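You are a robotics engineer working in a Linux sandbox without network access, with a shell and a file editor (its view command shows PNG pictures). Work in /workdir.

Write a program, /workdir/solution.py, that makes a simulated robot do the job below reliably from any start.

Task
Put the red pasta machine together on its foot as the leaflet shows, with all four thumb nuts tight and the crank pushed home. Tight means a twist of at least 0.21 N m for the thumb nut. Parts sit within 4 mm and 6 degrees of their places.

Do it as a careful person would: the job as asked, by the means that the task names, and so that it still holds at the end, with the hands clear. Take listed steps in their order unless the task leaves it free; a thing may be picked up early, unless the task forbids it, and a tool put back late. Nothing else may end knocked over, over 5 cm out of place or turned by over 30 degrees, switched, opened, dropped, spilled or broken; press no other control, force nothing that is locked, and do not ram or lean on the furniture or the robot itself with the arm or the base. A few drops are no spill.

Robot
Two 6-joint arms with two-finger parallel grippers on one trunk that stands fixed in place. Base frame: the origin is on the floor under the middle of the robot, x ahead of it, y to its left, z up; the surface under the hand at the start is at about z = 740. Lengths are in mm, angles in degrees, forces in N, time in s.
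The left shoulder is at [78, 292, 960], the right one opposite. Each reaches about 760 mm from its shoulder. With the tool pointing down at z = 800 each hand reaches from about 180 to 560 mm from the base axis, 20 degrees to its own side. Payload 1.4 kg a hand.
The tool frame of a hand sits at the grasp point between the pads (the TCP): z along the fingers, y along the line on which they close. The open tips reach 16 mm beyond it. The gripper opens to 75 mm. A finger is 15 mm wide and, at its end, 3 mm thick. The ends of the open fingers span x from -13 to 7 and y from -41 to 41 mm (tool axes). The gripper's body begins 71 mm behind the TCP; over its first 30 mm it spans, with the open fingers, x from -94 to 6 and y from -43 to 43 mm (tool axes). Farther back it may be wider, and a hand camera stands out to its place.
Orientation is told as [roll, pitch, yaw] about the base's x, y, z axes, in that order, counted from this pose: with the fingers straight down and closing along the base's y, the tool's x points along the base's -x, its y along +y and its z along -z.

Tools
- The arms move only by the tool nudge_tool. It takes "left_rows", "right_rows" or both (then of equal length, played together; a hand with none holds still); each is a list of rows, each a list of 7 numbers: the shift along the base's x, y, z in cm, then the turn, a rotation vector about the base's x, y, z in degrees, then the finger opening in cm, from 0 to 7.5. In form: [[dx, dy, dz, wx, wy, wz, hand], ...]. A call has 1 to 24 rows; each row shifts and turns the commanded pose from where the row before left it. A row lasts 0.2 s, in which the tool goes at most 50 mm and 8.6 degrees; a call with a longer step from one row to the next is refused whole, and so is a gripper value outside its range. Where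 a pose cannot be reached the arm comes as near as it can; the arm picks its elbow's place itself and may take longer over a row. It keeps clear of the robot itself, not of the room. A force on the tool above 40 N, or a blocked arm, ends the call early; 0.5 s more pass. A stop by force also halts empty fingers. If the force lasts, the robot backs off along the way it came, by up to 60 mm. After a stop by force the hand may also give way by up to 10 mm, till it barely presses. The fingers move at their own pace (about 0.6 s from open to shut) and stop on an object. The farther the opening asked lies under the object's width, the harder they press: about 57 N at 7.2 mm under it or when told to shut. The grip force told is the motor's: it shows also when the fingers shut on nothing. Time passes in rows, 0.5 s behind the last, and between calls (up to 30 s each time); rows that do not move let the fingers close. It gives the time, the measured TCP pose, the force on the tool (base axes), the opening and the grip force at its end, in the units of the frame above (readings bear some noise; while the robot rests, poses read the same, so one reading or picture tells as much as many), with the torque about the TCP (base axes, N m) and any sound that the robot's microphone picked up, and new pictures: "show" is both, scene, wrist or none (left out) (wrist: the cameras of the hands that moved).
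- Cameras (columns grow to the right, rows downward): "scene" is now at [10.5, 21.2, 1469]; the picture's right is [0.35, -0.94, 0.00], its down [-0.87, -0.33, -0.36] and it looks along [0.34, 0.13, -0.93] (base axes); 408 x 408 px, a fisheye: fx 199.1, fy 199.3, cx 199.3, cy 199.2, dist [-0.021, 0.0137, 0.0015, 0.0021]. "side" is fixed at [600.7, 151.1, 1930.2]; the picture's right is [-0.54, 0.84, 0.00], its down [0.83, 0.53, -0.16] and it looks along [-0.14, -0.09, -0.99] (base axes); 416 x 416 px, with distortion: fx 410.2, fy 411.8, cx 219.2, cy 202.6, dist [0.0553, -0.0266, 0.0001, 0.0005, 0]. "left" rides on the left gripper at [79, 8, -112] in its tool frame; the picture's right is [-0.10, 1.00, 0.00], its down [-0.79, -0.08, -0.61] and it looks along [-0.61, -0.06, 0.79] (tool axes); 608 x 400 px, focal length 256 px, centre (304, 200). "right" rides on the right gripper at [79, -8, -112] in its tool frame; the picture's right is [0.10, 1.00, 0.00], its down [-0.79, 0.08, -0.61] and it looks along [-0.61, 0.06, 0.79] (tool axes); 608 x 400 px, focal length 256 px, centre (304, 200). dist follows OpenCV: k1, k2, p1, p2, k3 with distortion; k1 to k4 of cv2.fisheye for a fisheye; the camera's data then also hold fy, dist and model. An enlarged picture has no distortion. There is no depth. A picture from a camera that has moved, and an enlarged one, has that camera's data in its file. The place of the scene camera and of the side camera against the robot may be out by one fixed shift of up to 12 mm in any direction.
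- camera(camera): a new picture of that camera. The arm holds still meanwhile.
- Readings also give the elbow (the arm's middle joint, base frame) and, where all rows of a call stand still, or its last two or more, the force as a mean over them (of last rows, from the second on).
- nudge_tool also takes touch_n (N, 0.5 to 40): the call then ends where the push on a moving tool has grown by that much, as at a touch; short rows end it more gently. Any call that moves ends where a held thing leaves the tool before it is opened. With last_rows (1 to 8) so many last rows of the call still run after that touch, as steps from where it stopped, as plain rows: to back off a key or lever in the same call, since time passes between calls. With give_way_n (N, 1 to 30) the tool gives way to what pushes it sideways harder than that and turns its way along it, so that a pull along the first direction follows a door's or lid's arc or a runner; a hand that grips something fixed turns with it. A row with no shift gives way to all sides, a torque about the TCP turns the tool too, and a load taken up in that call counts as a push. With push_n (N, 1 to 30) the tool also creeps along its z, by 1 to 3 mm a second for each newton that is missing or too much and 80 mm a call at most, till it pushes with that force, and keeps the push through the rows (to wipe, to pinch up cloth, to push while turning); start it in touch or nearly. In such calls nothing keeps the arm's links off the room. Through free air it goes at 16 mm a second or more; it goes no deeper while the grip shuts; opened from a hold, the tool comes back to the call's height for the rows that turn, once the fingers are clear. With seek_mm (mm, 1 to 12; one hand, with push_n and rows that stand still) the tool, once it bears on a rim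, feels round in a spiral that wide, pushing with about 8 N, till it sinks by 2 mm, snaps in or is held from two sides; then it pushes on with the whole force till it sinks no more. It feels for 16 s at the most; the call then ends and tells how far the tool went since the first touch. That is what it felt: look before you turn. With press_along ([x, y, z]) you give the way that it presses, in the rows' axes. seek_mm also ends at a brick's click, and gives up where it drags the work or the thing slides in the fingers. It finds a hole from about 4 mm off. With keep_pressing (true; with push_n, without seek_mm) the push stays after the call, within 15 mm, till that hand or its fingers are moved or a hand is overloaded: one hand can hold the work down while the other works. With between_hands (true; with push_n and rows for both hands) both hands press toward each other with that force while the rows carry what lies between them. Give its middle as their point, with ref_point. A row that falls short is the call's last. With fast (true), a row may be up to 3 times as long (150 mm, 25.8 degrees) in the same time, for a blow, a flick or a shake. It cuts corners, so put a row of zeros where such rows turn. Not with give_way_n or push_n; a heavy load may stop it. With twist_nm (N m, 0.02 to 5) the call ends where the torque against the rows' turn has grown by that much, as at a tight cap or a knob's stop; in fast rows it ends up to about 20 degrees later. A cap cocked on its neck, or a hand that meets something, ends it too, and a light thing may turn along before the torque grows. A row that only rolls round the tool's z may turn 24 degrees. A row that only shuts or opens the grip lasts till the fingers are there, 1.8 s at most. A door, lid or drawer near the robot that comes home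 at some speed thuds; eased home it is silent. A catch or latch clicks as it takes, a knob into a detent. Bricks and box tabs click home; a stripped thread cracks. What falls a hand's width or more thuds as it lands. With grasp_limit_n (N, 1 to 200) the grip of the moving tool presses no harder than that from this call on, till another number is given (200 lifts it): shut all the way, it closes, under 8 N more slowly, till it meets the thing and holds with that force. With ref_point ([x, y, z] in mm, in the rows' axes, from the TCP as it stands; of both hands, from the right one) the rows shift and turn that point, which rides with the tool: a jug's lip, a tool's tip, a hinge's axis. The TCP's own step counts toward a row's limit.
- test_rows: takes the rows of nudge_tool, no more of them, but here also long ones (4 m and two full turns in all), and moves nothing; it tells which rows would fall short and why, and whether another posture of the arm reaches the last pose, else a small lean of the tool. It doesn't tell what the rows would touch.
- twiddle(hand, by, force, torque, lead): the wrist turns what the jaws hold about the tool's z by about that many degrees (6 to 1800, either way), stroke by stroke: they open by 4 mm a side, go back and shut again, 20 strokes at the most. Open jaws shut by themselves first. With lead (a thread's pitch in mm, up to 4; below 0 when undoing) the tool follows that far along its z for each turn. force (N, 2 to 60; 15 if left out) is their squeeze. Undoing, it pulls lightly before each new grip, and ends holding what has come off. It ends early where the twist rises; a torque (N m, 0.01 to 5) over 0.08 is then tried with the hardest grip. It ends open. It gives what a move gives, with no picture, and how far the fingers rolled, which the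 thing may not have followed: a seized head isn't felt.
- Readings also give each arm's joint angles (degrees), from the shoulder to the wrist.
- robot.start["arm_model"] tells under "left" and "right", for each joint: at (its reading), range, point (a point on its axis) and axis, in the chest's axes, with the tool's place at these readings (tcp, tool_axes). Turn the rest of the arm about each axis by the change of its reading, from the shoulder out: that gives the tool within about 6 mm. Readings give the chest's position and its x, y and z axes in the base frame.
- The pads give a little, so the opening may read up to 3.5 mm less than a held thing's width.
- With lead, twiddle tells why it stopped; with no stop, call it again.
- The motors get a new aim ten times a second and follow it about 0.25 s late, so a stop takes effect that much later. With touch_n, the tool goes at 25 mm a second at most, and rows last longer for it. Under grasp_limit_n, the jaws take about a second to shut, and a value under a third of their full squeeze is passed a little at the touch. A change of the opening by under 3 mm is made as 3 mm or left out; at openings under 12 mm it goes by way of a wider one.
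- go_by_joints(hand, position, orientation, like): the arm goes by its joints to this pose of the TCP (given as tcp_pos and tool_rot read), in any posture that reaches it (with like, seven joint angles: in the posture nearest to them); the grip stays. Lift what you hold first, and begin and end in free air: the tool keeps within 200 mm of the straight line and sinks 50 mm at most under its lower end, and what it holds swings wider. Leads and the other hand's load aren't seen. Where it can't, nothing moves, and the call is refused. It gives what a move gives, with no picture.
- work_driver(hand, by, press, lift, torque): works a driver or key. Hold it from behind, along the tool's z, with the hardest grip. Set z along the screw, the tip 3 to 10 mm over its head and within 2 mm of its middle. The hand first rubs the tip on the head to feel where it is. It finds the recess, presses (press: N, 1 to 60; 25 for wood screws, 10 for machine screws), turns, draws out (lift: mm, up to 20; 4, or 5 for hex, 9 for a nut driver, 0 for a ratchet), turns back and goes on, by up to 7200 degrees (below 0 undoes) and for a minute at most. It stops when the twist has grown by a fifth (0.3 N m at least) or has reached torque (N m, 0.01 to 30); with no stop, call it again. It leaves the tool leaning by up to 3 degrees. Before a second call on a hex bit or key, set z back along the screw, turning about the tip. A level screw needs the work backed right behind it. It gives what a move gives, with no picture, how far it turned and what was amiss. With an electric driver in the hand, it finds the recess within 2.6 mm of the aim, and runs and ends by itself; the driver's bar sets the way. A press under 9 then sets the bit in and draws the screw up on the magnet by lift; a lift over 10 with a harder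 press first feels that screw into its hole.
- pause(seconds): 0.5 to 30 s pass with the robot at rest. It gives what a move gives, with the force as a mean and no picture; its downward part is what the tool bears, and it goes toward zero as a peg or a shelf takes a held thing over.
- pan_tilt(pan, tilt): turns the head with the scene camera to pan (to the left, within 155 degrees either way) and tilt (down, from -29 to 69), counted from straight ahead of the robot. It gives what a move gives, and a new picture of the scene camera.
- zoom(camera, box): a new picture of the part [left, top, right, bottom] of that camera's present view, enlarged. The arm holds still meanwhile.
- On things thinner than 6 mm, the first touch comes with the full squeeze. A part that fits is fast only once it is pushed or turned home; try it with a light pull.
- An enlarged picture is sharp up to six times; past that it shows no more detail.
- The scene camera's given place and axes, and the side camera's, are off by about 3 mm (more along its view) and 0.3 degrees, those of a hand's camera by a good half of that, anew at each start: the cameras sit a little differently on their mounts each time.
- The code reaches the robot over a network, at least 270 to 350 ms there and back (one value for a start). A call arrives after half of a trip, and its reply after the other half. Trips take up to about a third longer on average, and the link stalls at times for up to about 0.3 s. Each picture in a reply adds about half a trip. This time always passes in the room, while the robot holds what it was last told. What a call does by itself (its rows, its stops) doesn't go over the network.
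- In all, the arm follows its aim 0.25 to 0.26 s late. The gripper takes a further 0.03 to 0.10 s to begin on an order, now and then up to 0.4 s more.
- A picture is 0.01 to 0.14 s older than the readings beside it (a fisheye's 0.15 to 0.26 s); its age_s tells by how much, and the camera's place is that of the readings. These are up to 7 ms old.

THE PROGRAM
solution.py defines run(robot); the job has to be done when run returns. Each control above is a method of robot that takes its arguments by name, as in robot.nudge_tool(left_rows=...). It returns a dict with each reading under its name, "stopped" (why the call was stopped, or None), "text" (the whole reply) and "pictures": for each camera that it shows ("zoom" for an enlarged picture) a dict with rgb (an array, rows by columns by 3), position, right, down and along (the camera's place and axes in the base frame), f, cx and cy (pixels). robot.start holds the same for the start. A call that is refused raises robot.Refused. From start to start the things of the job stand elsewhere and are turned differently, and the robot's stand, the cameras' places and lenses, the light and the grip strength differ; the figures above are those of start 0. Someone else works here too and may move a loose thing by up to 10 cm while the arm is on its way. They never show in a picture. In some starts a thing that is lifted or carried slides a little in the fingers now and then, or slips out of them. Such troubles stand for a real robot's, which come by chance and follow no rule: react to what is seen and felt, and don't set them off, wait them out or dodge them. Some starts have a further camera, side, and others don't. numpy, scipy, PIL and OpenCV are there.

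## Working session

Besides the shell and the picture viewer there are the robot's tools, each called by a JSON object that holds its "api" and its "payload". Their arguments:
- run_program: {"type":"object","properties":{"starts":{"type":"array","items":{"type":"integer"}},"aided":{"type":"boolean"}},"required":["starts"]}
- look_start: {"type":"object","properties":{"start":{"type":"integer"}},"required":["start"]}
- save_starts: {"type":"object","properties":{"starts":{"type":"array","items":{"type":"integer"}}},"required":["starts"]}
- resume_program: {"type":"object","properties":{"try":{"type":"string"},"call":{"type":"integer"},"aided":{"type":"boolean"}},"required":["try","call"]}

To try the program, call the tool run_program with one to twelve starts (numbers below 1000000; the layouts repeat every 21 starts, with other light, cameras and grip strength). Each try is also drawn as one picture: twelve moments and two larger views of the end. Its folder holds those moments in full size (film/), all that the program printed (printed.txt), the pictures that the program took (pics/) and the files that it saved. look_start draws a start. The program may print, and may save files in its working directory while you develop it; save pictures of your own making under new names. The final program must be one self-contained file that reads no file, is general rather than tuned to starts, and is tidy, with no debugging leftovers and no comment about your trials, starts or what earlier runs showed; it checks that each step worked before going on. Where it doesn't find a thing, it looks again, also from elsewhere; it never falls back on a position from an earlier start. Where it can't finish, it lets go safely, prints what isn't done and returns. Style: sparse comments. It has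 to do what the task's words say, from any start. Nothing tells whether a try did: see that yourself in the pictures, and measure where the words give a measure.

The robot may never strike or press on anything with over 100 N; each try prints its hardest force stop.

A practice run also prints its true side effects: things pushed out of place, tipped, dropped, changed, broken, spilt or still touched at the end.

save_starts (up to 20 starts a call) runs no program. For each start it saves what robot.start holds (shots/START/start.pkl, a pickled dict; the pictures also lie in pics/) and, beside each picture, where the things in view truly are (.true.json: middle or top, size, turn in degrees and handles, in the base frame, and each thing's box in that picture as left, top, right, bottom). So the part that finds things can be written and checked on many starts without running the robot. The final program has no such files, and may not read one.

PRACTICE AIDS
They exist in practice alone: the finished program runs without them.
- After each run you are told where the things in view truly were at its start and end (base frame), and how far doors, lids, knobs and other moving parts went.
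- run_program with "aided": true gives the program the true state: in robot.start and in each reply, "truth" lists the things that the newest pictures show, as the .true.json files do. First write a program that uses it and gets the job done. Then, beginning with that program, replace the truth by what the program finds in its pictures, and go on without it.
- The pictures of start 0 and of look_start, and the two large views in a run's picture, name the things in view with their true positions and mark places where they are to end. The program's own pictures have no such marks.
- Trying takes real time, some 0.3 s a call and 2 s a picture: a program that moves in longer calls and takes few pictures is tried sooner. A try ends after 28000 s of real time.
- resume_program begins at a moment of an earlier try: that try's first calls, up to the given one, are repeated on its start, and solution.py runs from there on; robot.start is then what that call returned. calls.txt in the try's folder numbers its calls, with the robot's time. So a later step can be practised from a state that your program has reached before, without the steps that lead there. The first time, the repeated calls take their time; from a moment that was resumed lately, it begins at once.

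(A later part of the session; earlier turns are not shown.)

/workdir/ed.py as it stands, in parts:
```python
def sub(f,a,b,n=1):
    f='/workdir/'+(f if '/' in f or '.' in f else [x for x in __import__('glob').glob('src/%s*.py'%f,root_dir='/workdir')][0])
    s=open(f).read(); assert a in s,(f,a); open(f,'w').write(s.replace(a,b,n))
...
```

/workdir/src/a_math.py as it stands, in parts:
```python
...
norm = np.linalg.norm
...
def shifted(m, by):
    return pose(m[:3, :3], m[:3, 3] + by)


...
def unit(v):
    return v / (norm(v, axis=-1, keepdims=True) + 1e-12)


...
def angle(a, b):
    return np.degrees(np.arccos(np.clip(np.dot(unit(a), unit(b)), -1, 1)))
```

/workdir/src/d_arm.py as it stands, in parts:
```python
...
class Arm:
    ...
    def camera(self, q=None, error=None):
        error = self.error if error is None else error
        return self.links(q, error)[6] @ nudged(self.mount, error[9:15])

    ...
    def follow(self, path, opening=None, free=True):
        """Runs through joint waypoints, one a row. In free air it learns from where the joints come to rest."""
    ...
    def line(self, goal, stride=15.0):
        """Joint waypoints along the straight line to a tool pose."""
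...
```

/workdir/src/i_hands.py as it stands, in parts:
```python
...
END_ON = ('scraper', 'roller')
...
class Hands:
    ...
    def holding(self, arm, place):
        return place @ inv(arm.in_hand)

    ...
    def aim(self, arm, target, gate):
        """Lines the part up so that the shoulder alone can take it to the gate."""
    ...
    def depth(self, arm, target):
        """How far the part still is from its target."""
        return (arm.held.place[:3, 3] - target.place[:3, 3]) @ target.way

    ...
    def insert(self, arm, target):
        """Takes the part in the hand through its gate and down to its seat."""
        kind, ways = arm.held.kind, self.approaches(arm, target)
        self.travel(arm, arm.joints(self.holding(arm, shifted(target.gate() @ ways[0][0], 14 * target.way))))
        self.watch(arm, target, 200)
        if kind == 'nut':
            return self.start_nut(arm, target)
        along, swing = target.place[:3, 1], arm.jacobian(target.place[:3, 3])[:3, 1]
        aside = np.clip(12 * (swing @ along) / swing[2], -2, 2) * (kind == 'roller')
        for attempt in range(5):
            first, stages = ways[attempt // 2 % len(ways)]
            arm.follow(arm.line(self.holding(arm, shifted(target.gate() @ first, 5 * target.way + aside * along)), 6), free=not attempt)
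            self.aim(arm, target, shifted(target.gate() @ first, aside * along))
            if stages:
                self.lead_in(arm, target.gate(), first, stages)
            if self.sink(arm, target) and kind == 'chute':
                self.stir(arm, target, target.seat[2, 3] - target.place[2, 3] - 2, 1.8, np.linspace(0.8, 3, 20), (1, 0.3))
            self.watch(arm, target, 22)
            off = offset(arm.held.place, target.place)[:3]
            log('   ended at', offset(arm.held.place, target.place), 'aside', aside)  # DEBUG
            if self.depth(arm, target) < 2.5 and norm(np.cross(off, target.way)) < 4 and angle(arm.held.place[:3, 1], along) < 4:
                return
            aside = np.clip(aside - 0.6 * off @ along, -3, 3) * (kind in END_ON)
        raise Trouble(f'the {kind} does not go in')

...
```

```bash
cd /workdir; cat src/j_job*; cat dev.py
```

```text
# ---------------------------------------------------------------- the job

# Where a hand looks round from, and how it is turned there.
LOOKOUTS = [((520, 270, 910), -55), ((330, 170, 1010), -45), ((400, 300, 1000), 10)]


class Job:
    def __init__(self, robot):
        self.bench, self.arms = Bench(), [Arm(robot, name) for name in SIDES]
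        self.eyes, self.planner = Eyes(robot, self.bench, self.arms), Planner(self.bench, self.arms)
        self.hands = Hands(self.arms, self.bench, self.eyes, self.planner)
        self.to_do, self.placed, self.unfound = [slot for step in STEPS for slot in step], None, []

    def begin(self):
        for arm in self.arms:
            lifted = np.r_[0.7 * arm.q[0], PARK[1:]]
            arm.follow(arm.sweep(arm.q, lifted) + arm.sweep(lifted, ALOFT))
            arm.parked = True
        self.eyes.survey()

    def seat(self, slot):
        return self.bench.foot.place @ pose(rz(slot[2]), slot[1])

    def shift(self, thing, dearest=70):
        """One go at bringing a part to a handier place; tells whether there was a way."""
        goals = goals_for(thing.kind, self.seat(next(slot for slot in self.to_do if slot[0] == thing.kind)))
        move = self.planner.plan(thing, goals, True)
        if move:
            self.carry(thing, move, goals)
            return True
        cost, push = self.planner.drag(thing)
        if cost < dearest:
            log('== drag', thing.kind, push.arm.name, thing.middle(), push.shift, 'cost %.1f' % cost)  # DEBUG
            thing.moves += 1
            self.hands.drag(thing, push)
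        return cost < dearest

    def clear_back(self):
        """Fetches a part that the machine would hide from the hands; tells whether there was one."""
        for thing in self.bench.things:
            x, y, _ = apply(inv(self.bench.foot.place), thing.middle())
            if x > 50 and abs(y) < 170 and thing.kind not in FRAMES and thing.moves < 12:
                if np.isinf(self.planner.hardship(thing, thing.place)) and self.fetch([thing]):
                    return True
        return False

    def fetch(self, things):
        """One go at bringing one of these parts within reach, if need be by moving its neighbours away."""
        loose = [t for t in self.bench.things if not t.fitted and not self.bench.in_machine(t)]
        things = [t for t in things if t in loose]
        gaps = {other: min(t.shape.distance(apply(inv(t.place) @ other.place, other.shape.at)).min() for t in things)
                for other in loose if things and other not in things and not other.moves}
        neighbours = sorted((other for other in gaps if gaps[other] < 125), key=gaps.get)
        return any(self.shift(t) for t in things + neighbours) or any(self.shift(t, np.inf) for t in things)

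    def carry(self, thing, move, goals):
        """Picks a part up; gives the goal that it can be taken to, or sets it down."""
        arm = move.arm
        log('== %s %s from' % (thing.kind, arm.name), thing.middle(), 'to', move.target.place[:3, 3], 'cost %.1f final %d rough %d gap %d' % (move.cost, move.target.final, move.rough, move.gap), 'lean', lean(thing.place @ move.tool), lean(move.target.place @ move.grip), 'slant', rotvec(inv(move.grip) @ move.tool).round(), 'pinch', apply(move.grip, PINCH), move.grip[:3, 1])  # DEBUG
        self.hands.pick(thing, move)
        target = self.planner.best_target(arm, goals if move.target.final else [move.target])
        target = target or self.planner.best_target(arm, self.planner.waystations(thing, goals))
        if not target:
            return self.hands.put_back(arm)
        return target if target.final else self.hands.set_down(arm, target)

    def mount(self, kind, seat):
        """One go at bringing a part of this kind to its seat or nearer to it."""
        goals, things = goals_for(kind, seat), [t for t in self.bench.things if t.kind == kind and not t.fitted]
        plans = [plan for plan in ((self.planner.plan(t, goals), t) for t in things) if plan[0]]
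        if not plans:
            if self.fetch(things):
                return
            raise Trouble(f'no {kind} can be reached')
        move, thing = min(plans, key=lambda plan: plan[0].cost + 6 * (not plan[0].target.final))
        arm, target = move.arm, self.carry(thing, move, goals)
        if not target:
            return
        log('   goal', offset(target.place, seat), 'lean', lean(target.place @ inv(arm.in_hand)))  # DEBUG
        thing.failures.append((arm, move.tool))
        self.hands.insert(arm, target)
        thing.fitted, self.placed, thing.failures = True, thing, []
        if kind == 'crank':
            self.hands.swing_down(arm, seat)
        self.hands.let_go(arm, self.hands.release_opening(arm))
        if kind not in ('nut', 'crank') and not self.eyes.check_seat(arm, thing, target.seat):
            self.placed = None
            raise Trouble(f'the {kind} does not sit right')

    def step(self, slot):
        """One go at a step of the leaflet; tells whether it is done."""
        kind, seat = slot[0], self.seat(slot)
        if not any(t.fitted for t in self.bench.things) and self.clear_back():
            return False
        if not self.placed:
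            self.mount(kind, seat)
            if self.placed and kind in ('nut', 'crank'): self.checkpoint()  # DEBUG
        if not self.placed:
            return False
        if kind == 'nut':
            self.hands.screw_down(self.placed, seat)
        if kind == 'crank':
            self.hands.push_home(self.placed, seat)
        self.placed = None
        return True

    def search(self):
        """Looks for the missing parts from the head, then through the hands' cameras."""
        for arm in self.arms:
            if np.abs(arm.q - ALOFT).max() > 12:
                self.hands.travel(arm, ALOFT)
        self.eyes.look_over()
        for arm, (at, yaw) in itertools.product(self.arms, LOOKOUTS):
            if self.bench.missing():
                self.hands.gauge(arm)
                self.hands.travel(arm, arm.joints(pose(rz(yaw * arm.side) @ ry(-15) @ DOWN, np.multiply(at, (1, arm.side, 1)))))
                self.eyes.look_round(arm)
        self.unfound = self.bench.missing()
        if self.unfound:
            self.bench.phantoms = []

    def empty_hands(self, trouble=None):
        for arm in self.arms:
            thing = arm.held
            if thing and thing.fitted:
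                self.hands.let_go(arm, arm.width + 16)
            elif thing and (isinstance(trouble, Slipped) or arm.width < 1):
                self.bench.things.remove(thing)
                self.hands.let_go(arm, max(arm.opening, 30))
            elif thing:
                self.hands.put_back(arm)

    def recover(self, trouble):
        if isinstance(trouble, Lost):
            self.bench.things.remove(trouble.thing)
            self.bench.phantoms += [trouble.thing] * trouble.thing.unproven
            self.placed = None
        self.empty_hands(trouble)

    def work(self):
        trouble, setbacks = None, 0
        while self.to_do and setbacks < 30:
            try:
                if trouble:
                    self.recover(trouble)
                trouble, kind = None, self.to_do[0][0]
                self.checkpoint()  # DEBUG
                at_hand = self.placed or any(t.kind == kind and not t.fitted for t in self.bench.things)
                if self.bench.missing() != self.unfound or not at_hand:
                    self.search()
                setbacks += 0.5
                if self.step(self.to_do[0]):
                    self.to_do, setbacks = self.to_do[1:], 0
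            except Exception as error:
                if isinstance(error, Done): raise  # DEBUG
                trouble, setbacks = error, setbacks + 1
                log('TROUBLE', error if isinstance(error, Trouble) else traceback.format_exc())  # DEBUG
                self.troubles = getattr(self, 'troubles', 0) + 1  # DEBUG
                if self.troubles > SETUP.get('troubles', 4): raise  # DEBUG
        if self.to_do:
            raise trouble or Trouble(f'no headway with the {self.to_do[0][0]}')

    def finish(self):
        """Leaves the hands empty and clear."""
        for arm in self.arms:
            for action in (self.empty_hands, lambda: self.hands.travel(arm, PARK)):
                try:
                    action()
                except Exception as error:
                    print(f'The {arm.name} hand could not be cleared: {error}')


def run(robot):
    job = Job(robot)
    try:
        job.begin()
        job.work()
    except Exception as error:
        print(f'Stopped: {error}')
    job.finish()
    print('Not done: ' + ', '.join(kind for kind, _, _ in job.to_do) if job.to_do else 'The pasta machine is put together.')


# ---- development harness (not part of the final program)
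import os, pickle, time, traceback, json
np.set_printoptions(precision=2, suppress=True, linewidth=220)
LOG = open('log.txt', 'w')
CLOCK = {'t': 0.0, 'n': 0, 'pic': 0}
def log(*a): print('%4d %5.0f' % (CLOCK['n'], CLOCK['t']), *a, file=LOG, flush=True)
def lean(T): return round(angle(T[:3, 2], -UP))
class Done(Exception): pass
class Counted:
    def __init__(self, robot): self._r, self.start, self.Refused = robot, robot.start, robot.Refused
    def __getattr__(self, name):
        def call(**k):
            cpu = time.process_time() - CLOCK.get('cpu', time.process_time()); CLOCK['sum'] = CLOCK.get('sum', 0) + cpu
            if cpu > 1.5: log('      cpu %.1f' % cpu)
            try: r = getattr(self._r, name)(**k)
            except self.Refused as e: log('REFUSED', name, e); raise
            finally: CLOCK['cpu'] = time.process_time()
            if CLOCK['t'] - CLOCK.setdefault('t0', CLOCK['t']) > SETUP.get('secs', 1e9): raise Done()
            CLOCK['n'] += 1; CLOCK['t'] = r.get('time_s', CLOCK['t'])
            odd = [l for l in r['text'].split('\n') if l.split(':')[0] not in KEYS and 'joints allow' not in l and 'mean force' not in l and 'truth' not in l and 'stops so far' not in l] if name != 'zoom' else []
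            if r.get('stopped') or (odd and name not in ('pan_tilt',)): log('  TEXT', r.get('stopped'), odd)
            if r.get('truth'):
                CLOCK['truth'] = r['truth']['things'] if isinstance(r['truth'], dict) else r['truth']
                with open('truth.pk', 'ab') as f: pickle.dump((CLOCK['n'], CLOCK['truth']), f)
            return r
        return call
KEYS = {h + '_' + k for h in SIDES for k in ('tcp_pos', 'tool_rot', 'contact_force', 'wrist_torque', 'gripper_width', 'grip_force', 'joint angles', 'elbow')} | {'time_s', 'chest position', 'chest axes', 'head pan, tilt', ''}
def overlay(view, tag, sets, screens):
    os.makedirs('n', exist_ok=True); im = view.rgb[:, :, ::-1].copy()
    for bodies, col in sets:
        for p in view.edges(bodies, screens)[1]: cv2.circle(im, tuple((p * 8).astype(int)), 6, col, -1, cv2.LINE_AA, 3)
    CLOCK['pic'] += 1; cv2.putText(im, '%d %s' % (CLOCK['n'], tag), (3, 14), 0, 0.5, (0, 255, 255), 1); cv2.imwrite('n/%04d_%s.jpg' % (CLOCK['n'], tag), im)
def dump(view, tag, **k):
    os.makedirs('n', exist_ok=True)
    save('n/%04d_%s.pk' % (CLOCK['n'], tag), dict(jpg=cv2.imencode('.png', view.rgb)[1] if False else None, f=view.f, centre=view.centre, place=view.place, **k))
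def note(self, view, tag, fit, bodies, screens):
    log('    ', tag, fit.twist, 'q %.2f n %d' % (fit.quality, fit.count))
    overlay(view, tag, [([(s, fit.motion @ p) for s, p in bodies], (255, 255, 0))], screens)
    dump(view, tag, bodies=bodies, screens=screens, motion=fit.motion)
def note_sighting(self, view, thing, seen, screens):
    log('     spot', [(offset(s.place, thing.place), 'agree %.2f q %.2f shown %.2f' % (s.agreement, s.quality, s.shown)) for s in seen[:1]])
    overlay(view, 'spot', [([(thing.shape, s.place)], (255, 255, 0)) for s in seen[:1]] or [([thing.body()], (0, 0, 255))], screens)
    dump(view, 'spot', bodies=[thing.body()], screens=screens, motion=seen[0].place @ inv(thing.place) if seen else np.eye(4))
Eyes.note, Eyes.note_sighting = note, note_sighting
_send = Arm.send
def send(self, aims, *a, **k):
    q0 = self.q
    try: return _send(self, aims, *a, **k)
    finally:
        import inspect; fr = inspect.currentframe().f_back
        with open('moves.pk', 'ab') as f: pickle.dump(dict(n=CLOCK['n'], side=self.side, q0=q0, aims=np.array(aims), q=self.q, by=fr.f_code.co_name, free=fr.f_locals.get('free'), held=self.held.kind if self.held else None, in_hand=self.in_hand, force=self.force, error=self.error, torque=getattr(self, 'torque', None)), f)
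Arm.send = send
def named():
    d = {('shape', k): v for k, v in SHAPES.items()}; d.update({('finger', k): v for k, v in FINGERS.items()}); d['rail', 0] = RAIL
    d.update({('class', k): v for k, v in globals().items() if isinstance(v, type) and v.__module__ == Job.__module__}); return d
def save(path, what):
    ids = {id(v): k for k, v in named().items()}
    class P(pickle.Pickler):
        def persistent_id(s, o): return ('robot', 0) if isinstance(o, Counted) else ('none', 0) if isinstance(o, Sighting) else ('dict', 0) if isinstance(o, dict) and any(isinstance(v, Grasps) for v in o.values()) else ids.get(id(o))
    with open(path, 'wb') as f: P(f).dump(what)
def restore(path, robot=None):
    d = named(); d['robot', 0] = robot; d['none', 0] = None; d['dict', 0] = {}
    class U(pickle.Unpickler):
        def persistent_load(s, k): return d[k]
    return U(open(path, 'rb')).load()
def checkpoint(self):
    save('ck_%04d.pk' % CLOCK['n'], self); log('CHECKPOINT', len(self.to_do)); print(CLOCK['n'], CLOCK['t'], file=open('cks.txt', 'a'))
    if len(self.to_do) <= SETUP.get('until', -1): raise Done()
Job.checkpoint = checkpoint
START = int(os.getcwd().split('start')[-1].split('_')[0])
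def slots(*kinds): return [s for step in STEPS for s in step if s[0] in kinds]
SETUP = json.load(open('/workdir/setup.json')) if os.path.exists('/workdir/setup.json') else {}
def run(robot):
    robot = Counted(robot); t0 = time.time()
    try:
        if robot.start['time_s'] > 0:
            import glob
            found = [l.split() + [f] for f in sorted(glob.glob('/workdir/runs/*_start%d/cks.txt' % START)) for l in open(f)]
            n, t, f = min(found[::-1], key=lambda c: abs(float(c[1]) - robot.start['time_s']))
            CLOCK['n'] = int(n); CLOCK['t'] = robot.start['time_s']; log('from', f, n, t)
            job = restore(f.replace('cks.txt', 'ck_%04d.pk' % int(n)), robot); job.__dict__.setdefault('placed', None); job.__dict__.setdefault('unfound', []); job.bench.__dict__.setdefault('phantoms', []); [a.__dict__.setdefault('adrift', False) for a in job.arms]; job.troubles = 0
            job.eyes.arms = job.arms
            if not hasattr(job.eyes, 'whole'): job.eyes.whole = robot.pan_tilt(pan=0, tilt=55)['pictures']['scene']
            for t in job.bench.things: t.__dict__.setdefault('upset', False); t.__dict__.setdefault('evidence', np.zeros((2, 2)))
            for a in job.arms: log('resumed', a.name, solve(a.side, a.read_tool(robot.start)) - a.q)
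        else:
            job = Job(robot); job.begin()
        (globals()[SETUP['call_fn']] if SETUP.get('call_fn') else Job.work)(job)
        job.finish(); log('FINISHED')
    except Done: log('DONE')
    except Exception: log(traceback.format_exc()); print(traceback.format_exc().split('\n')[-2][:100])
    try: job.checkpoint()
    except Exception: pass
    print('left', len(job.to_do), 'calls', CLOCK['n'], 'sim', round(CLOCK['t']), 'real', round(time.time() - t0), 'cpu', round(CLOCK.get('sum', 0)))
def true_of(name, near):
    ts = [t for t in CLOCK.get('truth') or [] if name in t['name']] if isinstance(CLOCK.get('truth'), list) else []
    t = min(ts, key=lambda t: norm(np.array(t['centre']) - near), default=None)
    return t and {k: t[k] for k in ('centre', 'yaw', 'tilt') if k in t}
```

```bash
cd /workdir; cat src/d_arm*; cat src/c_parts.py
```

```text
# ---------------------------------------------------------------- kinematics

SIDES = {'left': 1, 'right': -1}
DOWN = np.diag([-1.0, 1.0, -1.0])
TOOL = pose(DOWN, (-44, 0, -166.3))
JOINT_LOW = np.array([-148.0, -88, 22, -87, 3, -118])
JOINT_HIGH = np.array([173.0, 118, 174, 87, 177, 118])
ROW_UNITS = np.array([10.0, 10, 10, 1, 1, 1])
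STIFFNESS = np.radians([80.0, 80, 80, 10, 10, 10])
LINK_WEIGHTS = [(1, (0, 0, 132), 13.7), (2, (122, 0, 55), 9.8), (3, (0, 0, -40), 4.4), (4, (0, 0, 0), 3.9),
                (6, (-30, 0, -110), 6.9)]


def hinge(axis, degrees, at):
    a = np.radians(degrees)
    i, j = (axis + 1) % 3, (axis + 2) % 3
    m = np.tile(pose(EYE, at), np.shape(a) + (1, 1))
    m[..., i, i] = m[..., j, j] = np.cos(a)
    m[..., j, i], m[..., i, j] = np.sin(a), -np.sin(a)
    return m


def chain(side, q):
    """The frames of the six links and of the tool, for one posture or an array of them."""
    q = np.moveaxis(np.asarray(q, float), -1, 0)
    steps = [hinge(2, -side * q[0], (60, 300 * side, 960)), hinge(1, q[1], (20, 0, 0)), hinge(1, q[2] - 90, (0, 0, 264)),
             hinge(1, q[3] - 90, (245, 0, 60)), hinge(0, side * (q[4] - 90), (0, 0, -74)),
             hinge(2, side * q[5], (0, 0, 0)), TOOL]
    return list(itertools.accumulate(steps, np.matmul))


def solve(side, tool):
    """Joint angles for one tool pose or an array of them; nan out of reach."""
    flange = tool @ inv(TOOL)
    x, y, z = np.moveaxis(flange[..., :3, 3] - (60, 300 * side, 960), -1, 0)
    heading = np.degrees(np.arctan2(y, x))
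    m = hinge(2, -heading, (0, 0, 0)) @ flange
    pitch = np.arctan2(m[..., 0, 2], m[..., 2, 2])
    roll, yaw = np.arcsin(np.clip(-m[..., 1, 2], -1, 1)), np.arctan2(m[..., 1, 0], m[..., 1, 1])
    out, up = np.hypot(x, y) - 20 + 74 * np.sin(pitch), z + 74 * np.cos(pitch)
    upper, fore = 264, np.hypot(245, 60)
    with np.errstate(invalid='ignore'):
        bend = np.arccos((out ** 2 + up ** 2 - upper ** 2 - fore ** 2) / (2 * upper * fore))
    shoulder = np.arctan2(out, up) - np.arctan2(fore * np.sin(bend), upper + fore * np.cos(bend))
    elbow = bend + np.arctan2(60, 245)
    return np.stack([-side * heading, *np.degrees([shoulder, elbow, pitch + np.pi - shoulder - elbow]),
                     90 + side * np.degrees(roll), side * np.degrees(yaw)], -1)


def jacobian(side, q, point):
    """The twist of a point that rides with the tool, per degree of each joint."""
    links = chain(side, q)
    axes = np.array([m[:3, k] * s for m, k, s in zip(links, (2, 1, 1, 1, 0, 2), (-side, 1, 1, 1, side, side))])
    return np.c_[np.radians(np.cross(axes, point - np.array([m[:3, 3] for m in links[:6]]))), axes].T


def refined(side, q, sigma, tool):
    """Joint angles from a guess that is good to sigma, and a reading of the tool's pose."""
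    scale = 1 / np.repeat((0.08, 0.04), 3)
    slope, miss = jacobian(side, q, tool[:3, 3]) * scale[:, None], offset(tool, chain(side, q)[6]) * scale
    return q + np.linalg.solve(slope.T @ slope + np.eye(6) / sigma ** 2, slope.T @ miss)


def torques(side, q, point, wrench):
    return np.degrees(jacobian(side, q, point)[:3].T @ wrench[:3]) / 1000 + jacobian(side, q, point)[3:].T @ wrench[3:]


def slack(q):
    """How many degrees the nearest joint has left; negative out of reach."""
    return np.nan_to_num(np.minimum(q - JOINT_LOW, JOINT_HIGH - q).min(-1), nan=-99)


def picture_place(picture):
    u, _, v = np.linalg.svd(np.array([picture['right'], picture['down'], picture['along']], float).T)
    return pose(u @ v, picture['position'])


# ---------------------------------------------------------------- an arm

class Trouble(Exception):
    """A step did not work out."""


class Slipped(Trouble):
    """A part has left the hand."""


class Arm:
    """Moves one arm against its friction and keeps track of how far its readings are from the truth."""

    # The error holds: joint offsets, shift of the base, twist of the camera, passing joint errors (play and flex).
    ERROR_SIGMAS = np.r_[1.5, 2.5, 2.5, 2.5, 1.5, 1.5, 8, 8, 5, 2, 2, 2, 0.25, 0.25, 0.25, [0.15] * 6]
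    LEAST_STEP = np.array([0.06, 0.15, 0.35, 0.1, 0.06, 0.08])
    STEP_NOISE = np.array([0.08, 0.2, 0.45, 0.14, 0.08, 0.1])

    def __init__(self, robot, name):
        self.robot, self.name, self.side = robot, name, SIDES[name]
        self.error, self.error_cov = np.zeros(21), np.diag(self.ERROR_SIGMAS ** 2)
        self.command = self.read_tool(robot.start)
        self.lens = View(robot.start['pictures'][name], picture_place(robot.start['pictures'][name]))
        self.mount = inv(self.command) @ self.lens.place
        self.q = solve(self.side, self.command)
        self.width = self.opening = min(75.0, robot.start[name + '_gripper_width'])
        self.bias, self.extra_band = np.array([0, -0.2, -0.15, -0.1, 0, 0]), np.zeros(6)
        self.pulse_leads = {way: np.zeros(6) for way in BOTH}
        self.held = self.in_hand = self.last_seen = None
        self.weight, self.force, self.heard, self.calls = 0.0, np.zeros(3), '', 0
        self.parked = self.adrift = False

    def read_tool(self, reply):
        turn = Rotation.from_euler('xyz', reply[self.name + '_tool_rot'], degrees=True).as_matrix()
        return pose(turn @ DOWN, reply[self.name + '_tcp_pos'])

    def links(self, q=None, error=None):
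        q, error = self.q if q is None else q, self.error if error is None else error
        shift = pose(EYE, error[6:9])
        return [shift @ m for m in chain(self.side, q + error[:6] + error[15:])]

    def tool(self, q=None):
        return self.links(q)[6]

    def camera(self, q=None, error=None):
        error = self.error if error is None else error
        return self.links(q, error)[6] @ nudged(self.mount, error[9:15])

    def joints(self, tool):
        return solve(self.side, pose(EYE, -self.error[6:9]) @ tool) - self.error[:6] - self.error[15:]

    def jacobian(self, point, q=None):
        q = self.q if q is None else q
        return jacobian(self.side, q + self.error[:6], point - self.error[6:9])

    def note_joints(self, q):
        moved = np.abs(q - self.q)
        fade = np.r_[np.ones(15), np.exp(-moved.max() / 25) * np.ones(6)]
        noise = np.r_[np.zeros(15), 0.15 ** 2 * (1 - fade[15:] ** 2) + 0.1 ** 2 * np.minimum(moved / 0.5, 1) + 0.02 ** 2]
        self.error = self.error * fade
        self.error_cov = self.error_cov * np.outer(fade, fade) + np.diag(noise)
        self.q = q
        self.carry()

    def carry(self):
        if self.held:
            self.held.place = self.tool() @ self.in_hand

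    def sensitivity(self, place_of, point):
        """How each part of the error moves a point that rides with place_of(error)."""
        now = place_of(self.error)
        return lever(point - now[:3, 3]) @ np.array([offset(place_of(self.error + 0.01 * e), now) / 0.01 for e in np.eye(21)]).T

    def doubt(self, point):
        """The covariance of the camera's place, told at a point."""
        slope = self.sensitivity(lambda error: self.camera(error=error), point)
        return slope @ self.error_cov @ slope.T

    def learn(self, place_of, seen, point, information, floor=(0.3, 0.1)):
        """Takes in that place_of(error) was measured as seen; information holds for a twist about point."""
        information = np.linalg.solve(np.eye(6) + information * np.repeat(floor, 3) ** 2, information)
        prior = self.error
        for _ in range(3):
            slope, motion = self.sensitivity(place_of, point), seen @ inv(place_of(self.error))
            gain = self.error_cov @ slope.T @ np.linalg.solve(information @ slope @ self.error_cov @ slope.T + np.eye(6), information)
            self.error = prior + gain @ (twist_at(motion, point) + slope @ (self.error - prior))
        self.error_cov = self.error_cov - gain @ slope @ self.error_cov
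        self.error_cov = (self.error_cov + self.error_cov.T) / 2
        self.carry()

    def band(self, q):
        """How far a joint's aim has to lead before it moves."""
        links = chain(self.side, q)
        load = sum(w * norm((apply(links[k], at) - links[1][:3, 3])[:2]) for k, at, w in LINK_WEIGHTS) / 1000
        return np.array([0.45, 0.17 * (load + 0.3 * self.weight), 1.0, 1.3, 1.02, 0.97]) + self.extra_band

    def rest_aim(self, q, wrench=None, point=(0, 0, 0)):
        """The aim that holds the arm and its load at q, exerting a wrench (N, N m) at a point of the tool."""
        tool = chain(self.side, q)[6]
        lead = 0 if wrench is None else torques(self.side, q, apply(tool, point), wrench)
        if self.held:
            middle = apply(tool @ self.in_hand, self.held.shape.middle)
            lead = lead + torques(self.side, q, middle, np.r_[self.weight * UP, 0, 0, 0])
        return q + self.bias + lead / STIFFNESS

    def send(self, aims, openings=None, **options):
        """Plays joint aims, one a row, cut into rows that the robot takes; with twist_nm, tells why they were stopped."""
        rows, ends, last, pace = [], [], self.command, 3 if options.get('fast') else 1
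        for i, aim in enumerate(aims):
            self.opening = float(np.clip(self.opening if openings is None else openings[i], 0, 75))
            goal = chain(self.side, np.clip(aim, JOINT_LOW, JOINT_HIGH))[6]
            step = offset(goal, last)
            for left in range(int(max(norm(step[:3]) / 49, norm(step[3:]) / 8.4) / pace) + 1, 0, -1):
                row = (offset(goal, last) / left / ROW_UNITS).round(2) * (i == 0 or np.any(aim != aims[i - 1]))
                last = nudged(last, row * ROW_UNITS)
                rows.append([*map(float, row), round(self.opening / 10, 2)])
                ends.append(last)
        self.calls += 1
        self.parked, self.heard = False, ''
        for i in range(0, len(rows), 24):
            reply = self.robot.nudge_tool(**{self.name + '_rows': rows[i:i + 24]}, **options)
            self.take(reply, ends[i:i + 24][-1])
            self.heard += reply['text']
            if reply['stopped'] and 'twist_nm' in options:
                return reply['stopped']
            if reply['stopped']:
                raise (Slipped if 'left the tool' in reply['stopped'] else Trouble)(reply['stopped'])
            if 'out of reach' in reply['text']:
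                self.command = self.read_tool(reply)
                self.reset_command()
                raise Trouble('out of reach')

    def take(self, reply, command):
        tool = self.read_tool(reply)
        self.command, self.adrift = (tool, True) if reply['stopped'] else (command, self.adrift)
        self.width, self.force = reply[self.name + '_gripper_width'], np.array(reply[self.name + '_contact_force'])
        self.torque = np.array(reply[self.name + '_wrist_torque'])  # DEBUG
        self.note_joints(refined(self.side, np.delete(reply[self.name + '_joint angles'], 2), 0.04, tool))

    def reset_command(self):
        """Rows are relative, so their errors add up and a stop leaves the command unknown: an absolute move sets it anew."""
        q = np.clip(self.rest_aim(self.q), JOINT_LOW + 1, JOINT_HIGH - 1)
        tool, self.calls = chain(self.side, q)[6], 0
        angles = Rotation.from_matrix(tool[:3, :3] @ DOWN).as_euler('xyz', degrees=True)
        q0 = self.q  # DEBUG
        try:
            self.take(self.robot.go_by_joints(hand=self.name, position=tool[:3, 3].tolist(), orientation=angles.tolist(),
                                              like=np.insert(q, 2, 0).tolist()), tool)
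            self.adrift = False
            log('   reset moved', self.q - q0)  # DEBUG
        except self.robot.Refused:
            pass

    def leads(self, path, least):
        """For each waypoint, the way that each joint is being driven: -1, 0 or 1."""
        reached, way, ways = self.q.copy(), np.zeros(6), []
        for i, q in enumerate(path):
            ahead = path[min(i + 2, len(path) - 1)] - reached
            turning = (np.abs(ahead) > least) & (np.sign(ahead) == np.sign(q - reached))
            way = np.where(turning, np.sign(ahead), way)
            reached = np.where((q - reached) * way > 0, q, reached)
            ways.append(way)
        return np.array(ways)

    def follow(self, path, opening=None, free=True):
        """Runs through joint waypoints, one a row. In free air it learns from where the joints come to rest."""
        start, ways = self.q, self.leads(path, self.LEAST_STEP)
        aims = [self.rest_aim(q) + way * self.band(q) for q, way in zip(path, ways)]
        aims += aims[-1:] * 2 + [self.rest_aim(path[-1])]
        self.send(aims, None if opening is None else [opening] * len(aims))
        if free:
            short = np.clip(path[-1] - self.q, -1.2, 1.2)
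            driven = (ways[-1] != 0) & ((np.abs(self.q - start) > 0.25) | (short * ways[-1] > 0.3))
            self.bias = np.clip(self.bias + 0.25 * short * driven, -1.2, 1.2)
            self.extra_band = np.clip(self.extra_band + 0.1 * short * ways[-1] * driven, -0.5, 1.2)

    def stride(self, legs, lead=0.0, **options):
        """Runs briskly through legs of joint waypoints, each of which begins by setting the fingers."""
        path, openings = [self.q], [self.opening]
        for waypoints, opening in legs:
            path += [path[-1], *waypoints, waypoints[-1]]
            openings += [opening] * (len(waypoints) + 2)
        aims = [self.rest_aim(q) + way * self.band(q) for q, way in zip(path, self.leads(path, self.LEAST_STEP))]
        aims = aims[:-2] + [aims[-1] + lead] * 2 + [self.rest_aim(path[-1])]
        return self.send(aims, openings + openings[-1:], fast=True, **options)

    def pressing(self, path, wrenches, point):
        """The aims for joint waypoints in contact. Small moves are left to the shoulder and to the wrenches."""
        shoulder = np.arange(6) == 1
        ways = self.leads(path, np.where(shoulder, 0.15, 0.8))
        ways *= shoulder | (np.abs(np.diff([self.q, *path], axis=0)) > 0.03)
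        return [self.rest_aim(q, w, point) + way * self.band(q) for q, w, way in zip(path, wrenches, ways)]

    def press(self, path, wrenches, point):
        aims = self.pressing(path, wrenches, point)
        self.send(aims + aims[-1:] + [self.rest_aim(path[-1])])

    def pulse(self, step, free=True):
        """Steps some joints a little, while their friction holds the others."""
        start, way = self.q, np.sign(step)
        rest = self.rest_aim(start + step)
        self.send([rest + way * self.band(start) + sum((way == w) * self.pulse_leads[w] for w in BOTH)] * 3 + [rest])
        short = np.clip(start + step - self.q, -1, 1) + 0.15 * way * (np.abs(self.q - start) < 0.05)
        log('     pulse', step, 'got', self.q - start)  # DEBUG
        for w in BOTH if free else ():
            self.pulse_leads[w] = np.clip(self.pulse_leads[w] + 0.75 * short * (way == w), -1.5, 1.5)

    def sinking(self, depth, point):
        """The step of the shoulder alone that lowers a point of the tool."""
        return (np.arange(6) == 1) * -depth / self.jacobian(apply(self.tool(), point))[2, 1]

    def dip(self, depth, point, push):
        """Makes such a step with the wrist braced by a push."""
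        step = self.sinking(depth, point)
        braced = self.rest_aim(self.q + step, np.r_[-push * UP, 0, 0, 0], point)
        lead = np.sign(step) * self.band(self.q) + (step != 0) * self.pulse_leads[1]
        self.send([braced + lead] * 3 + [self.rest_aim(self.q + step)])

    def correction(self, goal, point, weights, later=()):
        """The joint steps that best take the tool to a goal at a point, and the weighted miss without them.

        The joints named in later make their step afterwards, till the tool is there."""
        miss, slope = weights @ twist_at(goal @ inv(self.tool()), point), weights @ self.jacobian(point)
        noise, options = norm(slope, axis=0) * self.STEP_NOISE, []
        noise[list(later)] = 0
        for used in itertools.product(*[(True,) if j in later else (False, True) for j in range(6)]):
            used = np.array(used)
            part = slope * used
            step = np.linalg.solve(part.T @ part + np.diag(0.05 * noise ** 2 + 1e-6), part.T @ miss)
            options.append((np.hypot(norm(miss - part @ step), norm(noise[used] * np.hypot(1, step[used] / 2))), step * used))
        return min(options, key=lambda o: o[0])[1], options[0][0]

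    def trim(self, goal, point, weights, pulses=3):
        for _ in range(pulses):
            step, miss = self.correction(goal, point, weights)
            if miss < 1 or not step.any():
                break
            self.pulse(step)

    def sweep(self, a, b, stride=40.0):
        """Joint waypoints from a to b, at most a stride apart at the tool."""
        tools = chain(self.side, np.linspace(a, b, 9))[6]
        steps = np.array([offset(m, n) for m, n in zip(tools[1:], tools)])
        count = int(8 * max(norm(steps[:, :3], axis=1).max(), 5.5 * norm(steps[:, 3:], axis=1).max()) / stride) + 1
        return list(np.linspace(a, b, count + 1)[1:])

    def line(self, goal, stride=15.0):
        """Joint waypoints along the straight line to a tool pose."""
        start = self.tool()
        step = offset(goal, start)
        count = int(max(norm(step[:3]), 4 * norm(step[3:])) / stride) + 1
        path = self.joints(np.array([nudged(start, step * (i + 1) / count) for i in range(count)]))
        if slack(path[-1]) < -1:
            raise Trouble('out of reach')
        return list(path if np.isfinite(path).all() else np.linspace(self.q, path[-1], count + 1)[1:])

    def grip(self, opening, force=200):
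        self.send([self.rest_aim(self.q)] * 2, [opening] * 2, grasp_limit_n=force)

    def gripper(self, tool=None, width=None):
        tool, width = self.tool() if tool is None else tool, self.width if width is None else width
        return [(FINGERS[s], tool @ pose(EYE, (0, s * width / 2, 0))) for s in BOTH] + [(RAIL, tool)]


# ---------------------------------------------------------------- the machine

STUD_X, STUD_Y, STUD_TOP = 43.0, 87.0, 103.5
STUD = [(0, 3), (STUD_TOP - 2, 3), (STUD_TOP, 2)]
FRAME_TOP, YOKE_TOP, ROLLER_X, FOOT_HEIGHT = 62.0, 94.0, 13.5, 48.0
BOTH = (-1, 1)


def foot_shape():
    pieces = [box((-60, 60), (-102, 102), (-8, 0), PALE), box((-85, 85), (-105, 105), (-FOOT_HEIGHT, -8), WOOD)]
    for a in BOTH:
        pieces.append(box((a * 27, a * 30.7), (-55.4, 55.4), (0, 4), PALE))
        for b in BOTH:
            pieces += [lathe((a * STUD_X, b * STUD_Y, 0), STUD, 2, PALE),
                       lathe((a * 73.3, b * 80, 0), [(-8, 3.9), (-5.4, 3.9)], 2, PALE)]
    return Shape(pieces)


def frame_shape(boss_radius, boss_material):
    lines = loop(ring((0, 23, 30), 5.4, 1), (0, 1, 0)) if boss_material == MIRROR else []
    for s in BOTH:
        a, b, c, d = s * 1.4, s * 25.6, s * 10.75, s * 16.25
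        rim = [(c, -11), (c, -7.6), (a, -7.6), (a, 7.6), (b, 7.6), (b, -7.6), (d, -7.6), (d, -11)]
        lines += loop([(*p, FRAME_TOP) for p in rim], UP, False) + loop(ring((s * STUD_X, 0, FRAME_TOP), 3.6, 2), UP)
        lines += loop([(c, -11, FRAME_TOP), (c, -11, 40), (d, -11, 40), (d, -11, FRAME_TOP)], (0, -1, 0), False)
    return Shape([box((-55, 55), (-11, 11), (0, FRAME_TOP), RED),
                  lathe((0, 0, 30), [(11, boss_radius), (23, boss_radius)], 1, boss_material)], lines)


def yoke_shape():
    pieces = [box((-55, 55), (-11, 11), (21, 31.8), RED), lathe((0, 0, 0), [(31.8, 3), (38, 3), (41, 1.6)], 2, PALE)]
    pieces += [box((s * 26.7, s * 55), (-11, 11), (0, 21), RED) for s in BOTH]
    return Shape(pieces, [e for s in BOTH for e in loop(ring((s * STUD_X, 0, 31.8), 4, 2), UP)])


def bearing_shape():
    pieces = [box((-11.5, 11.5), (-7, 7), (0, 11.2), BRASS)]
    for s in BOTH:
        prong = [(5.55, 11.2), (11.5, 11.2), (11.5, 30), (7.55, 30), (5.55, 26.8)]
        for outline in (prong, [(5.55, 11.2), (5.55, 14.5), (2.2, 11.2)]):
            pieces.append(prism([(s * x, z) for x, z in outline], (-7, 7), 1, BRASS))
    return Shape(pieces, step=1.2)


def hopper_shape():
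    pieces, lines = [], []
    for s in BOTH:
        pieces += [prism([(s * 16.4, 0), (s * 13.6, 0), (s * 26.6, 35.6), (s * 29.4, 35.6)], (-70.1, 70.1), 1, PALE),
                   prism([(16.4, 0), (-16.4, 0), (-29.4, 35.6), (29.4, 35.6)], (s * 70.1, s * 73.3), 1, PALE),
                   box((-11.1, 11.1), (s * 73.3, s * 97.4), (8.1, 11.3), PALE)]
        lines += loop(ring((0, s * STUD_Y, 11.3), 3.85, 2), UP)
    return Shape(pieces, lines)


def crank_shape():
    return Shape([lathe((0, 0, 0), [(0, 4), (20.4, 4), (21.4, 3)], 1, PALE),
                  lathe((0, 0, 0), [(-14, 9), (-13, 10), (-1, 10), (0, 9)], 1, PALE),
                  box((-5.6, 5.6), (-9.9, -5.2), (-63, -8), PALE),
                  lathe((0, 0, -58.4), [(-9.9, 6.6), (-12.9, 9.6), (-59.6, 9.6), (-64.6, 5.6)], 1, WOOD)], step=1.5)


def rack_shape():
    cleats = [box((x + a * gap, x + a * (gap + 4)), (b * 44, b * 56), (8, 12.5), WOOD)
              for x, gap in ((71.3, 2.6), (34, 2.6), (-13.6, 12), (-66.4, 12)) for a in BOTH for b in BOTH]
    return Shape([box((-90, 90), (-100, 100), (0, 8), WOOD)] + cleats, step=4)


SHAPES = {
    'leaflet': Shape([prism([(0, 0), (152, 264), (156, 264), (156, 0)], (-211.5, 211.5), 1, PALE)], step=6),
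    'rack': rack_shape(),
    'machine': Shape([box((-57, 57), (-101, 101), (0, 112), RED)], step=50),
    'foot': foot_shape(),
    'stud': Shape([lathe((0, 0, -YOKE_TOP), [(YOKE_TOP - 4, 3)] + STUD[1:], 2, PALE)], step=0.6),
    'dial frame': frame_shape(16, BLACK),
    'crank frame': frame_shape(11, MIRROR),
    'chute': Shape([prism([(-26, 0), (26, 0), (26, 35.5), (-26, 10)], (-74.5, 74.5), 1, PALE)]),
    'scraper': Shape([box((-2, 2), (-83, 83), (0, 11.2), BLUE), box((-2, 2), (-73, 73), (11.2, 15), BLUE)], step=1.5),
    'bearing': bearing_shape(),
    'roller': Shape([lathe((0, 0, 0), [(-h, r), (h, r)], 1, PALE, 32) for h, r in ((74, 12.5), (93, 4.9))]),
    'yoke': yoke_shape(),
    'nut': Shape([lathe((0, 0, 0), [(4.7, 14), (17, 14)], 2, BLACK, 12), lathe((0, 0, 0), [(0, 8), (4.7, 8)], 2, BRASS)],
                 loop(ring((0, 0, 17), 3.3, 2), UP), step=1.2),
    'hopper': hopper_shape(),
    'crank': crank_shape(),
}


# ---------------------------------------------------------------- the gripper

# Along a finger: z, the x of its sloping edge, and how far its inner and outer face lie from the pad's plane.
FINGER = np.array([(16, -6, 0, 2.8), (-5, -25, 0.7, 7.3), (-38, -65, 1.9, 18.5), (-64, -94, 2.8, 28)])
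FINGER_EDGE = 6.0
FINGERS = {s: Shape([Piece([(x, s * y, z) for z, far, *faces in pair for x in (FINGER_EDGE, far) for y in faces], BLACK)
                     for pair in zip(FINGER, FINGER[1:])], step=1.5) for s in BOTH}
TRUNK = Shape([box((-110, 112), (-460, 460), (820, 900), BLACK), box((-50, 50), (-50, 50), (900, 1550), BLACK)], step=200)
RAIL = Shape([box((-94, 7), (-46, 46), (-90, -62), BLACK)], step=20)


class Thing:
    def __init__(self, kind, place):
        self.become(kind, place)
        self.fitted = self.upset = self.unproven = False
        self.evidence, self.moves, self.failures = np.zeros((2, 2)), 0, []

    def become(self, kind, place):
        self.kind, self.place, self.shape = kind, place, SHAPES[kind]

    def body(self):
        return self.shape, self.place

    def shunned(self, arm, grips):
        """An extra cost for grips like those that have failed."""
        return sum(4.0 * (hand is arm) * (norm(grips[:, :3, 3] - grip[:3, 3], axis=1) < 10)
                   * (grips[:, :3, 2] @ grip[:3, 2] > 0.96) for hand, grip in self.failures)

    def middle(self):
        return apply(self.place, self.shape.middle)
```

```bash
cd /workdir; kill 11048; cat o1.txt | tail; python - <<'E'
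from ed import *
sub('i_', """        for attempt in range(5):
            first, stages = ways[attempt // 2 % len(ways)]
            arm.follow(arm.line(self.holding(arm, shifted(target.gate() @ first, 5 * target.way + aside * along)), 6), free=not attempt)
            self.aim(arm, target, shifted(target.gate() @ first, aside * along))
""", """        sight = (target.gate() - arm.camera())[:3, 3]
        sight = unit(sight - sight @ target.way * target.way) * (kind not in END_ON)
        for attempt, farther in enumerate((0, 0, 1.8, -1.8, 3, -3)):
            first, stages = ways[attempt % len(ways) if farther == 0 else attempt // 4 % len(ways)]
            gate = shifted(target.gate() @ first, aside * along + farther * sight)
            arm.follow(arm.line(self.holding(arm, shifted(gate, 5 * target.way)), 6), free=not attempt)
            self.aim(arm, target, gate)
""")
sub('i_', "if self.depth(arm, target) < 2.5 and norm(np.cross(off, target.way)) < 4 and angle(arm.held.place[:3, 1], along) < 4:", "deep = self.depth(arm, target) < (8 if kind == 'crank' else 3.8)\n            if deep and norm(np.cross(off, target.way)) < 4 and angle(arm.held.place[:3, 1], along) < 4:")
E
grep -n "def lead_ins" -A42 src/g_plan.py; grep -n "^GATES" -B3 -A22 src/g_plan.py; grep -n "^class Target" -A30 src/g_plan.py
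```

```text
529:def lead_ins(kind):
530-    """Ways into a close fit, told at its gate: the pose to land in, then stages of pose, sideways wrench and rows.
531-
532-    Held askew, the part dips a corner in, and is pushed along till the walls line it up."""
533-    def dipped(turn, corner, at):
534-        return pose(turn, at - turn @ corner)
535-
536-    ways = []
537-    for a, b in itertools.product(BOTH, BOTH) if kind == 'bearing' else ():
538-        first = dipped(ry(4.5 * a) @ rx(-6.5 * b), (11.5 * a, 7 * b, 0), (9.9 * a, 5.4 * b, -1.3))
539-        push = np.array([2.4 * a, 2.4 * b, 0, 0, 0, 0])
540-        ways.append((first, [(shifted(first, (2 * a, 2 * b, -2.5)), push, 9), (pose(EYE, -5 * UP), push / 2, 5)]))
541-    for a in BOTH if kind == 'scraper' else ():
542-        first, push = dipped(ry(22 * a), (2 * a, 0, 0), (0, 0, -0.5)), np.array([2.0 * a, 0, 0, 0, 0, 0])
543-        ways.append((first, [(shifted(first, (1.5 * a, 0, -3)), push, 7), (pose(EYE, (0.5 * a, 0, -5)), push / 2, 8)]))
544-    return ways
545-
546-
547-def goals_for(kind, seat):
548-    """The poses in which a part sits right, or from which it drops or swings into its seat."""
549-    entry = max(GATES[kind][0]) + 14
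550-    if kind == 'crank':
551-        turned = {a: seat @ pose(ry(a)) for a in range(-110, 111, 10)}
552-        return [Target(place, abs(a) / 14, entry, -seat[:3, 1], place,
553-                       onward=apply(turned[np.clip(a, -30, 30)], HANDLE) - apply(place, HANDLE)) for a, place in turned.items()]
554-    turns = [rz(a) for a in range(0, 360, 15 if kind == 'nut' else PERIOD.get(kind, 360))]
555-    if kind == 'roller':
556-        turns = [turn @ ry(a) for turn in turns for a in range(-60, 61, 12)]
557-    drops = {'chute': (0, 2, 4, 6), 'roller': (0, 6, 12)}.get(kind, (0,))
558-    return [Target(seat @ pose(turn, drop * UP), drop / 3, entry - drop, UP, seat @ pose(turn), kind == 'nut')
559-            for turn in turns for drop in drops]
560-
561-
562-STEPS = [[('dial frame', (0, STUD_Y, 0), 0), ('crank frame', (0, -STUD_Y, 0), 180)],
563-         [('chute', (0, 0, 0), 0)],
564-         [('scraper', (a * ROLLER_X, 0, 40), 0) for a in (1, -1)],
565-         [('bearing', (a * ROLLER_X, b * STUD_Y, 52), 0) for a in (1, -1) for b in BOTH],
566-         [('roller', (a * ROLLER_X, 0, 68.1), 0) for a in (1, -1)],
567-         [('yoke', (0, b * STUD_Y, FRAME_TOP), 0) for b in BOTH],
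568-         [('nut', (a * STUD_X, b * STUD_Y, YOKE_TOP), 0) for a in (1, -1) for b in BOTH],
569-         [('hopper', (0, 0, YOKE_TOP - 8.2), 0)],
570-         [('crank', (0, -110, 30), 0)]]
507-
508-# Per part: how far from its seat it meets narrow places, with how much it feels along x and y at each,
509-# and how closely it has to be aimed at the first.
510:GATES = {'dial frame': ({STUD_TOP: (1, 1)}, (1.2, 1.2, 1, 2, 2, 1.5)), 'crank frame': ({STUD_TOP: (1, 1)}, (1.2, 1.2, 1, 2, 2, 1.5)),
511-         'chute': ({62: (0.4, 1), 4: (1, 0.4)}, (2, 1.0, 1, 2.5, 3, 1.2)),
512-         'scraper': ({22: (1, 0.4), 12: (0.5, 1)}, (1.1, 1.2, 1, 0.7, 4, 0.5)),
513-         'bearing': ({10: (1, 1)}, (1.0, 1.0, 1, 2.5, 2.5, 1.5)),
514-         'roller': ({18: (1, 0.6), 6.4: (0.4, 1)}, (1.3, 1.0, 1, 1.5, 8, 0.8)),
515-         'yoke': ({41.5: (1, 1)}, (1.2, 1.2, 1, 2, 2, 1.5)), 'nut': ({9.5: (1, 1)}, (0.8, 0.8, 1, 2.5, 2.5, 20)),
516-         'hopper': ({9: (1, 1)}, (1.3, 1.3, 1, 1.5, 3, 0.9)), 'crank': ({21.4: (1, 1)}, (1.2, 1, 1.2, 2, 10, 2))}
517-
518-
519-ROUND = {'nut': Z, 'roller': Y, 'crank': Y}
520-
521-
522-def misfit(thing, seat):
523-    """How far a part is from its seat; 1 is as far as may be."""
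524-    off = offset(inv(seat) @ thing.place, np.eye(4))
525-    off[3:] *= 1 - ROUND.get(thing.kind, 0)
526-    return max(norm(thing.middle() - apply(seat, thing.shape.middle)) / 3.2, norm(off[3:]) / 5)
527-
528-
529-def lead_ins(kind):
530-    """Ways into a close fit, told at its gate: the pose to land in, then stages of pose, sideways wrench and rows.
531-
532-    Held askew, the part dips a corner in, and is pushed along till the walls line it up."""
134:class Target:
135-    """A pose to bring a part to, from so far along a direction; the hand may have to shift on from there."""
136-
137-    def __init__(self, place, cost=0.0, entry=30.0, way=UP, seat=None, turned=False, onward=None):
138-        self.place, self.cost, self.entry, self.way = place, cost, entry, way
139-        self.seat, self.final, self.turned, self.onward = seat, seat is not None, turned, onward
140-
141-    def gate(self):
142-        return shifted(self.place, (self.entry - 14) * self.way)
143-
144-    def adopt(self, place, axis):
145-        """Takes over how a part is turned about an axis round which it looks the same."""
146-        turn = pose(rot(axis * (rotvec(inv(self.place) @ place) @ axis)))
147-        self.place, self.seat = self.place @ turn, self.seat @ turn
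148-
149-
150-class Move:
151-    """A pinch, told in the part's frame, and where the part goes with it."""
152-
153-    def __init__(self, arm, grasps, index, gap, target, cost):
154-        self.arm, self.gap, self.target, self.cost = arm, gap, target, cost
155-        self.tool, self.grip, self.rough = grasps.tools[index], grasps.grips[index], grasps.rough[index]
156-        self.width, self.span = grasps.widths[index], grasps.spans[index]
157-
158-
159-Push = collections.namedtuple('Push', 'cost arm tool normal width shift')
160-
161-
162-def stroke_costs(wrist, reached):
163-    """The cost of a short stroke from each of the evenly turned poses along the last axis, going clockwise."""
164-    free, steps = reached, 0
```

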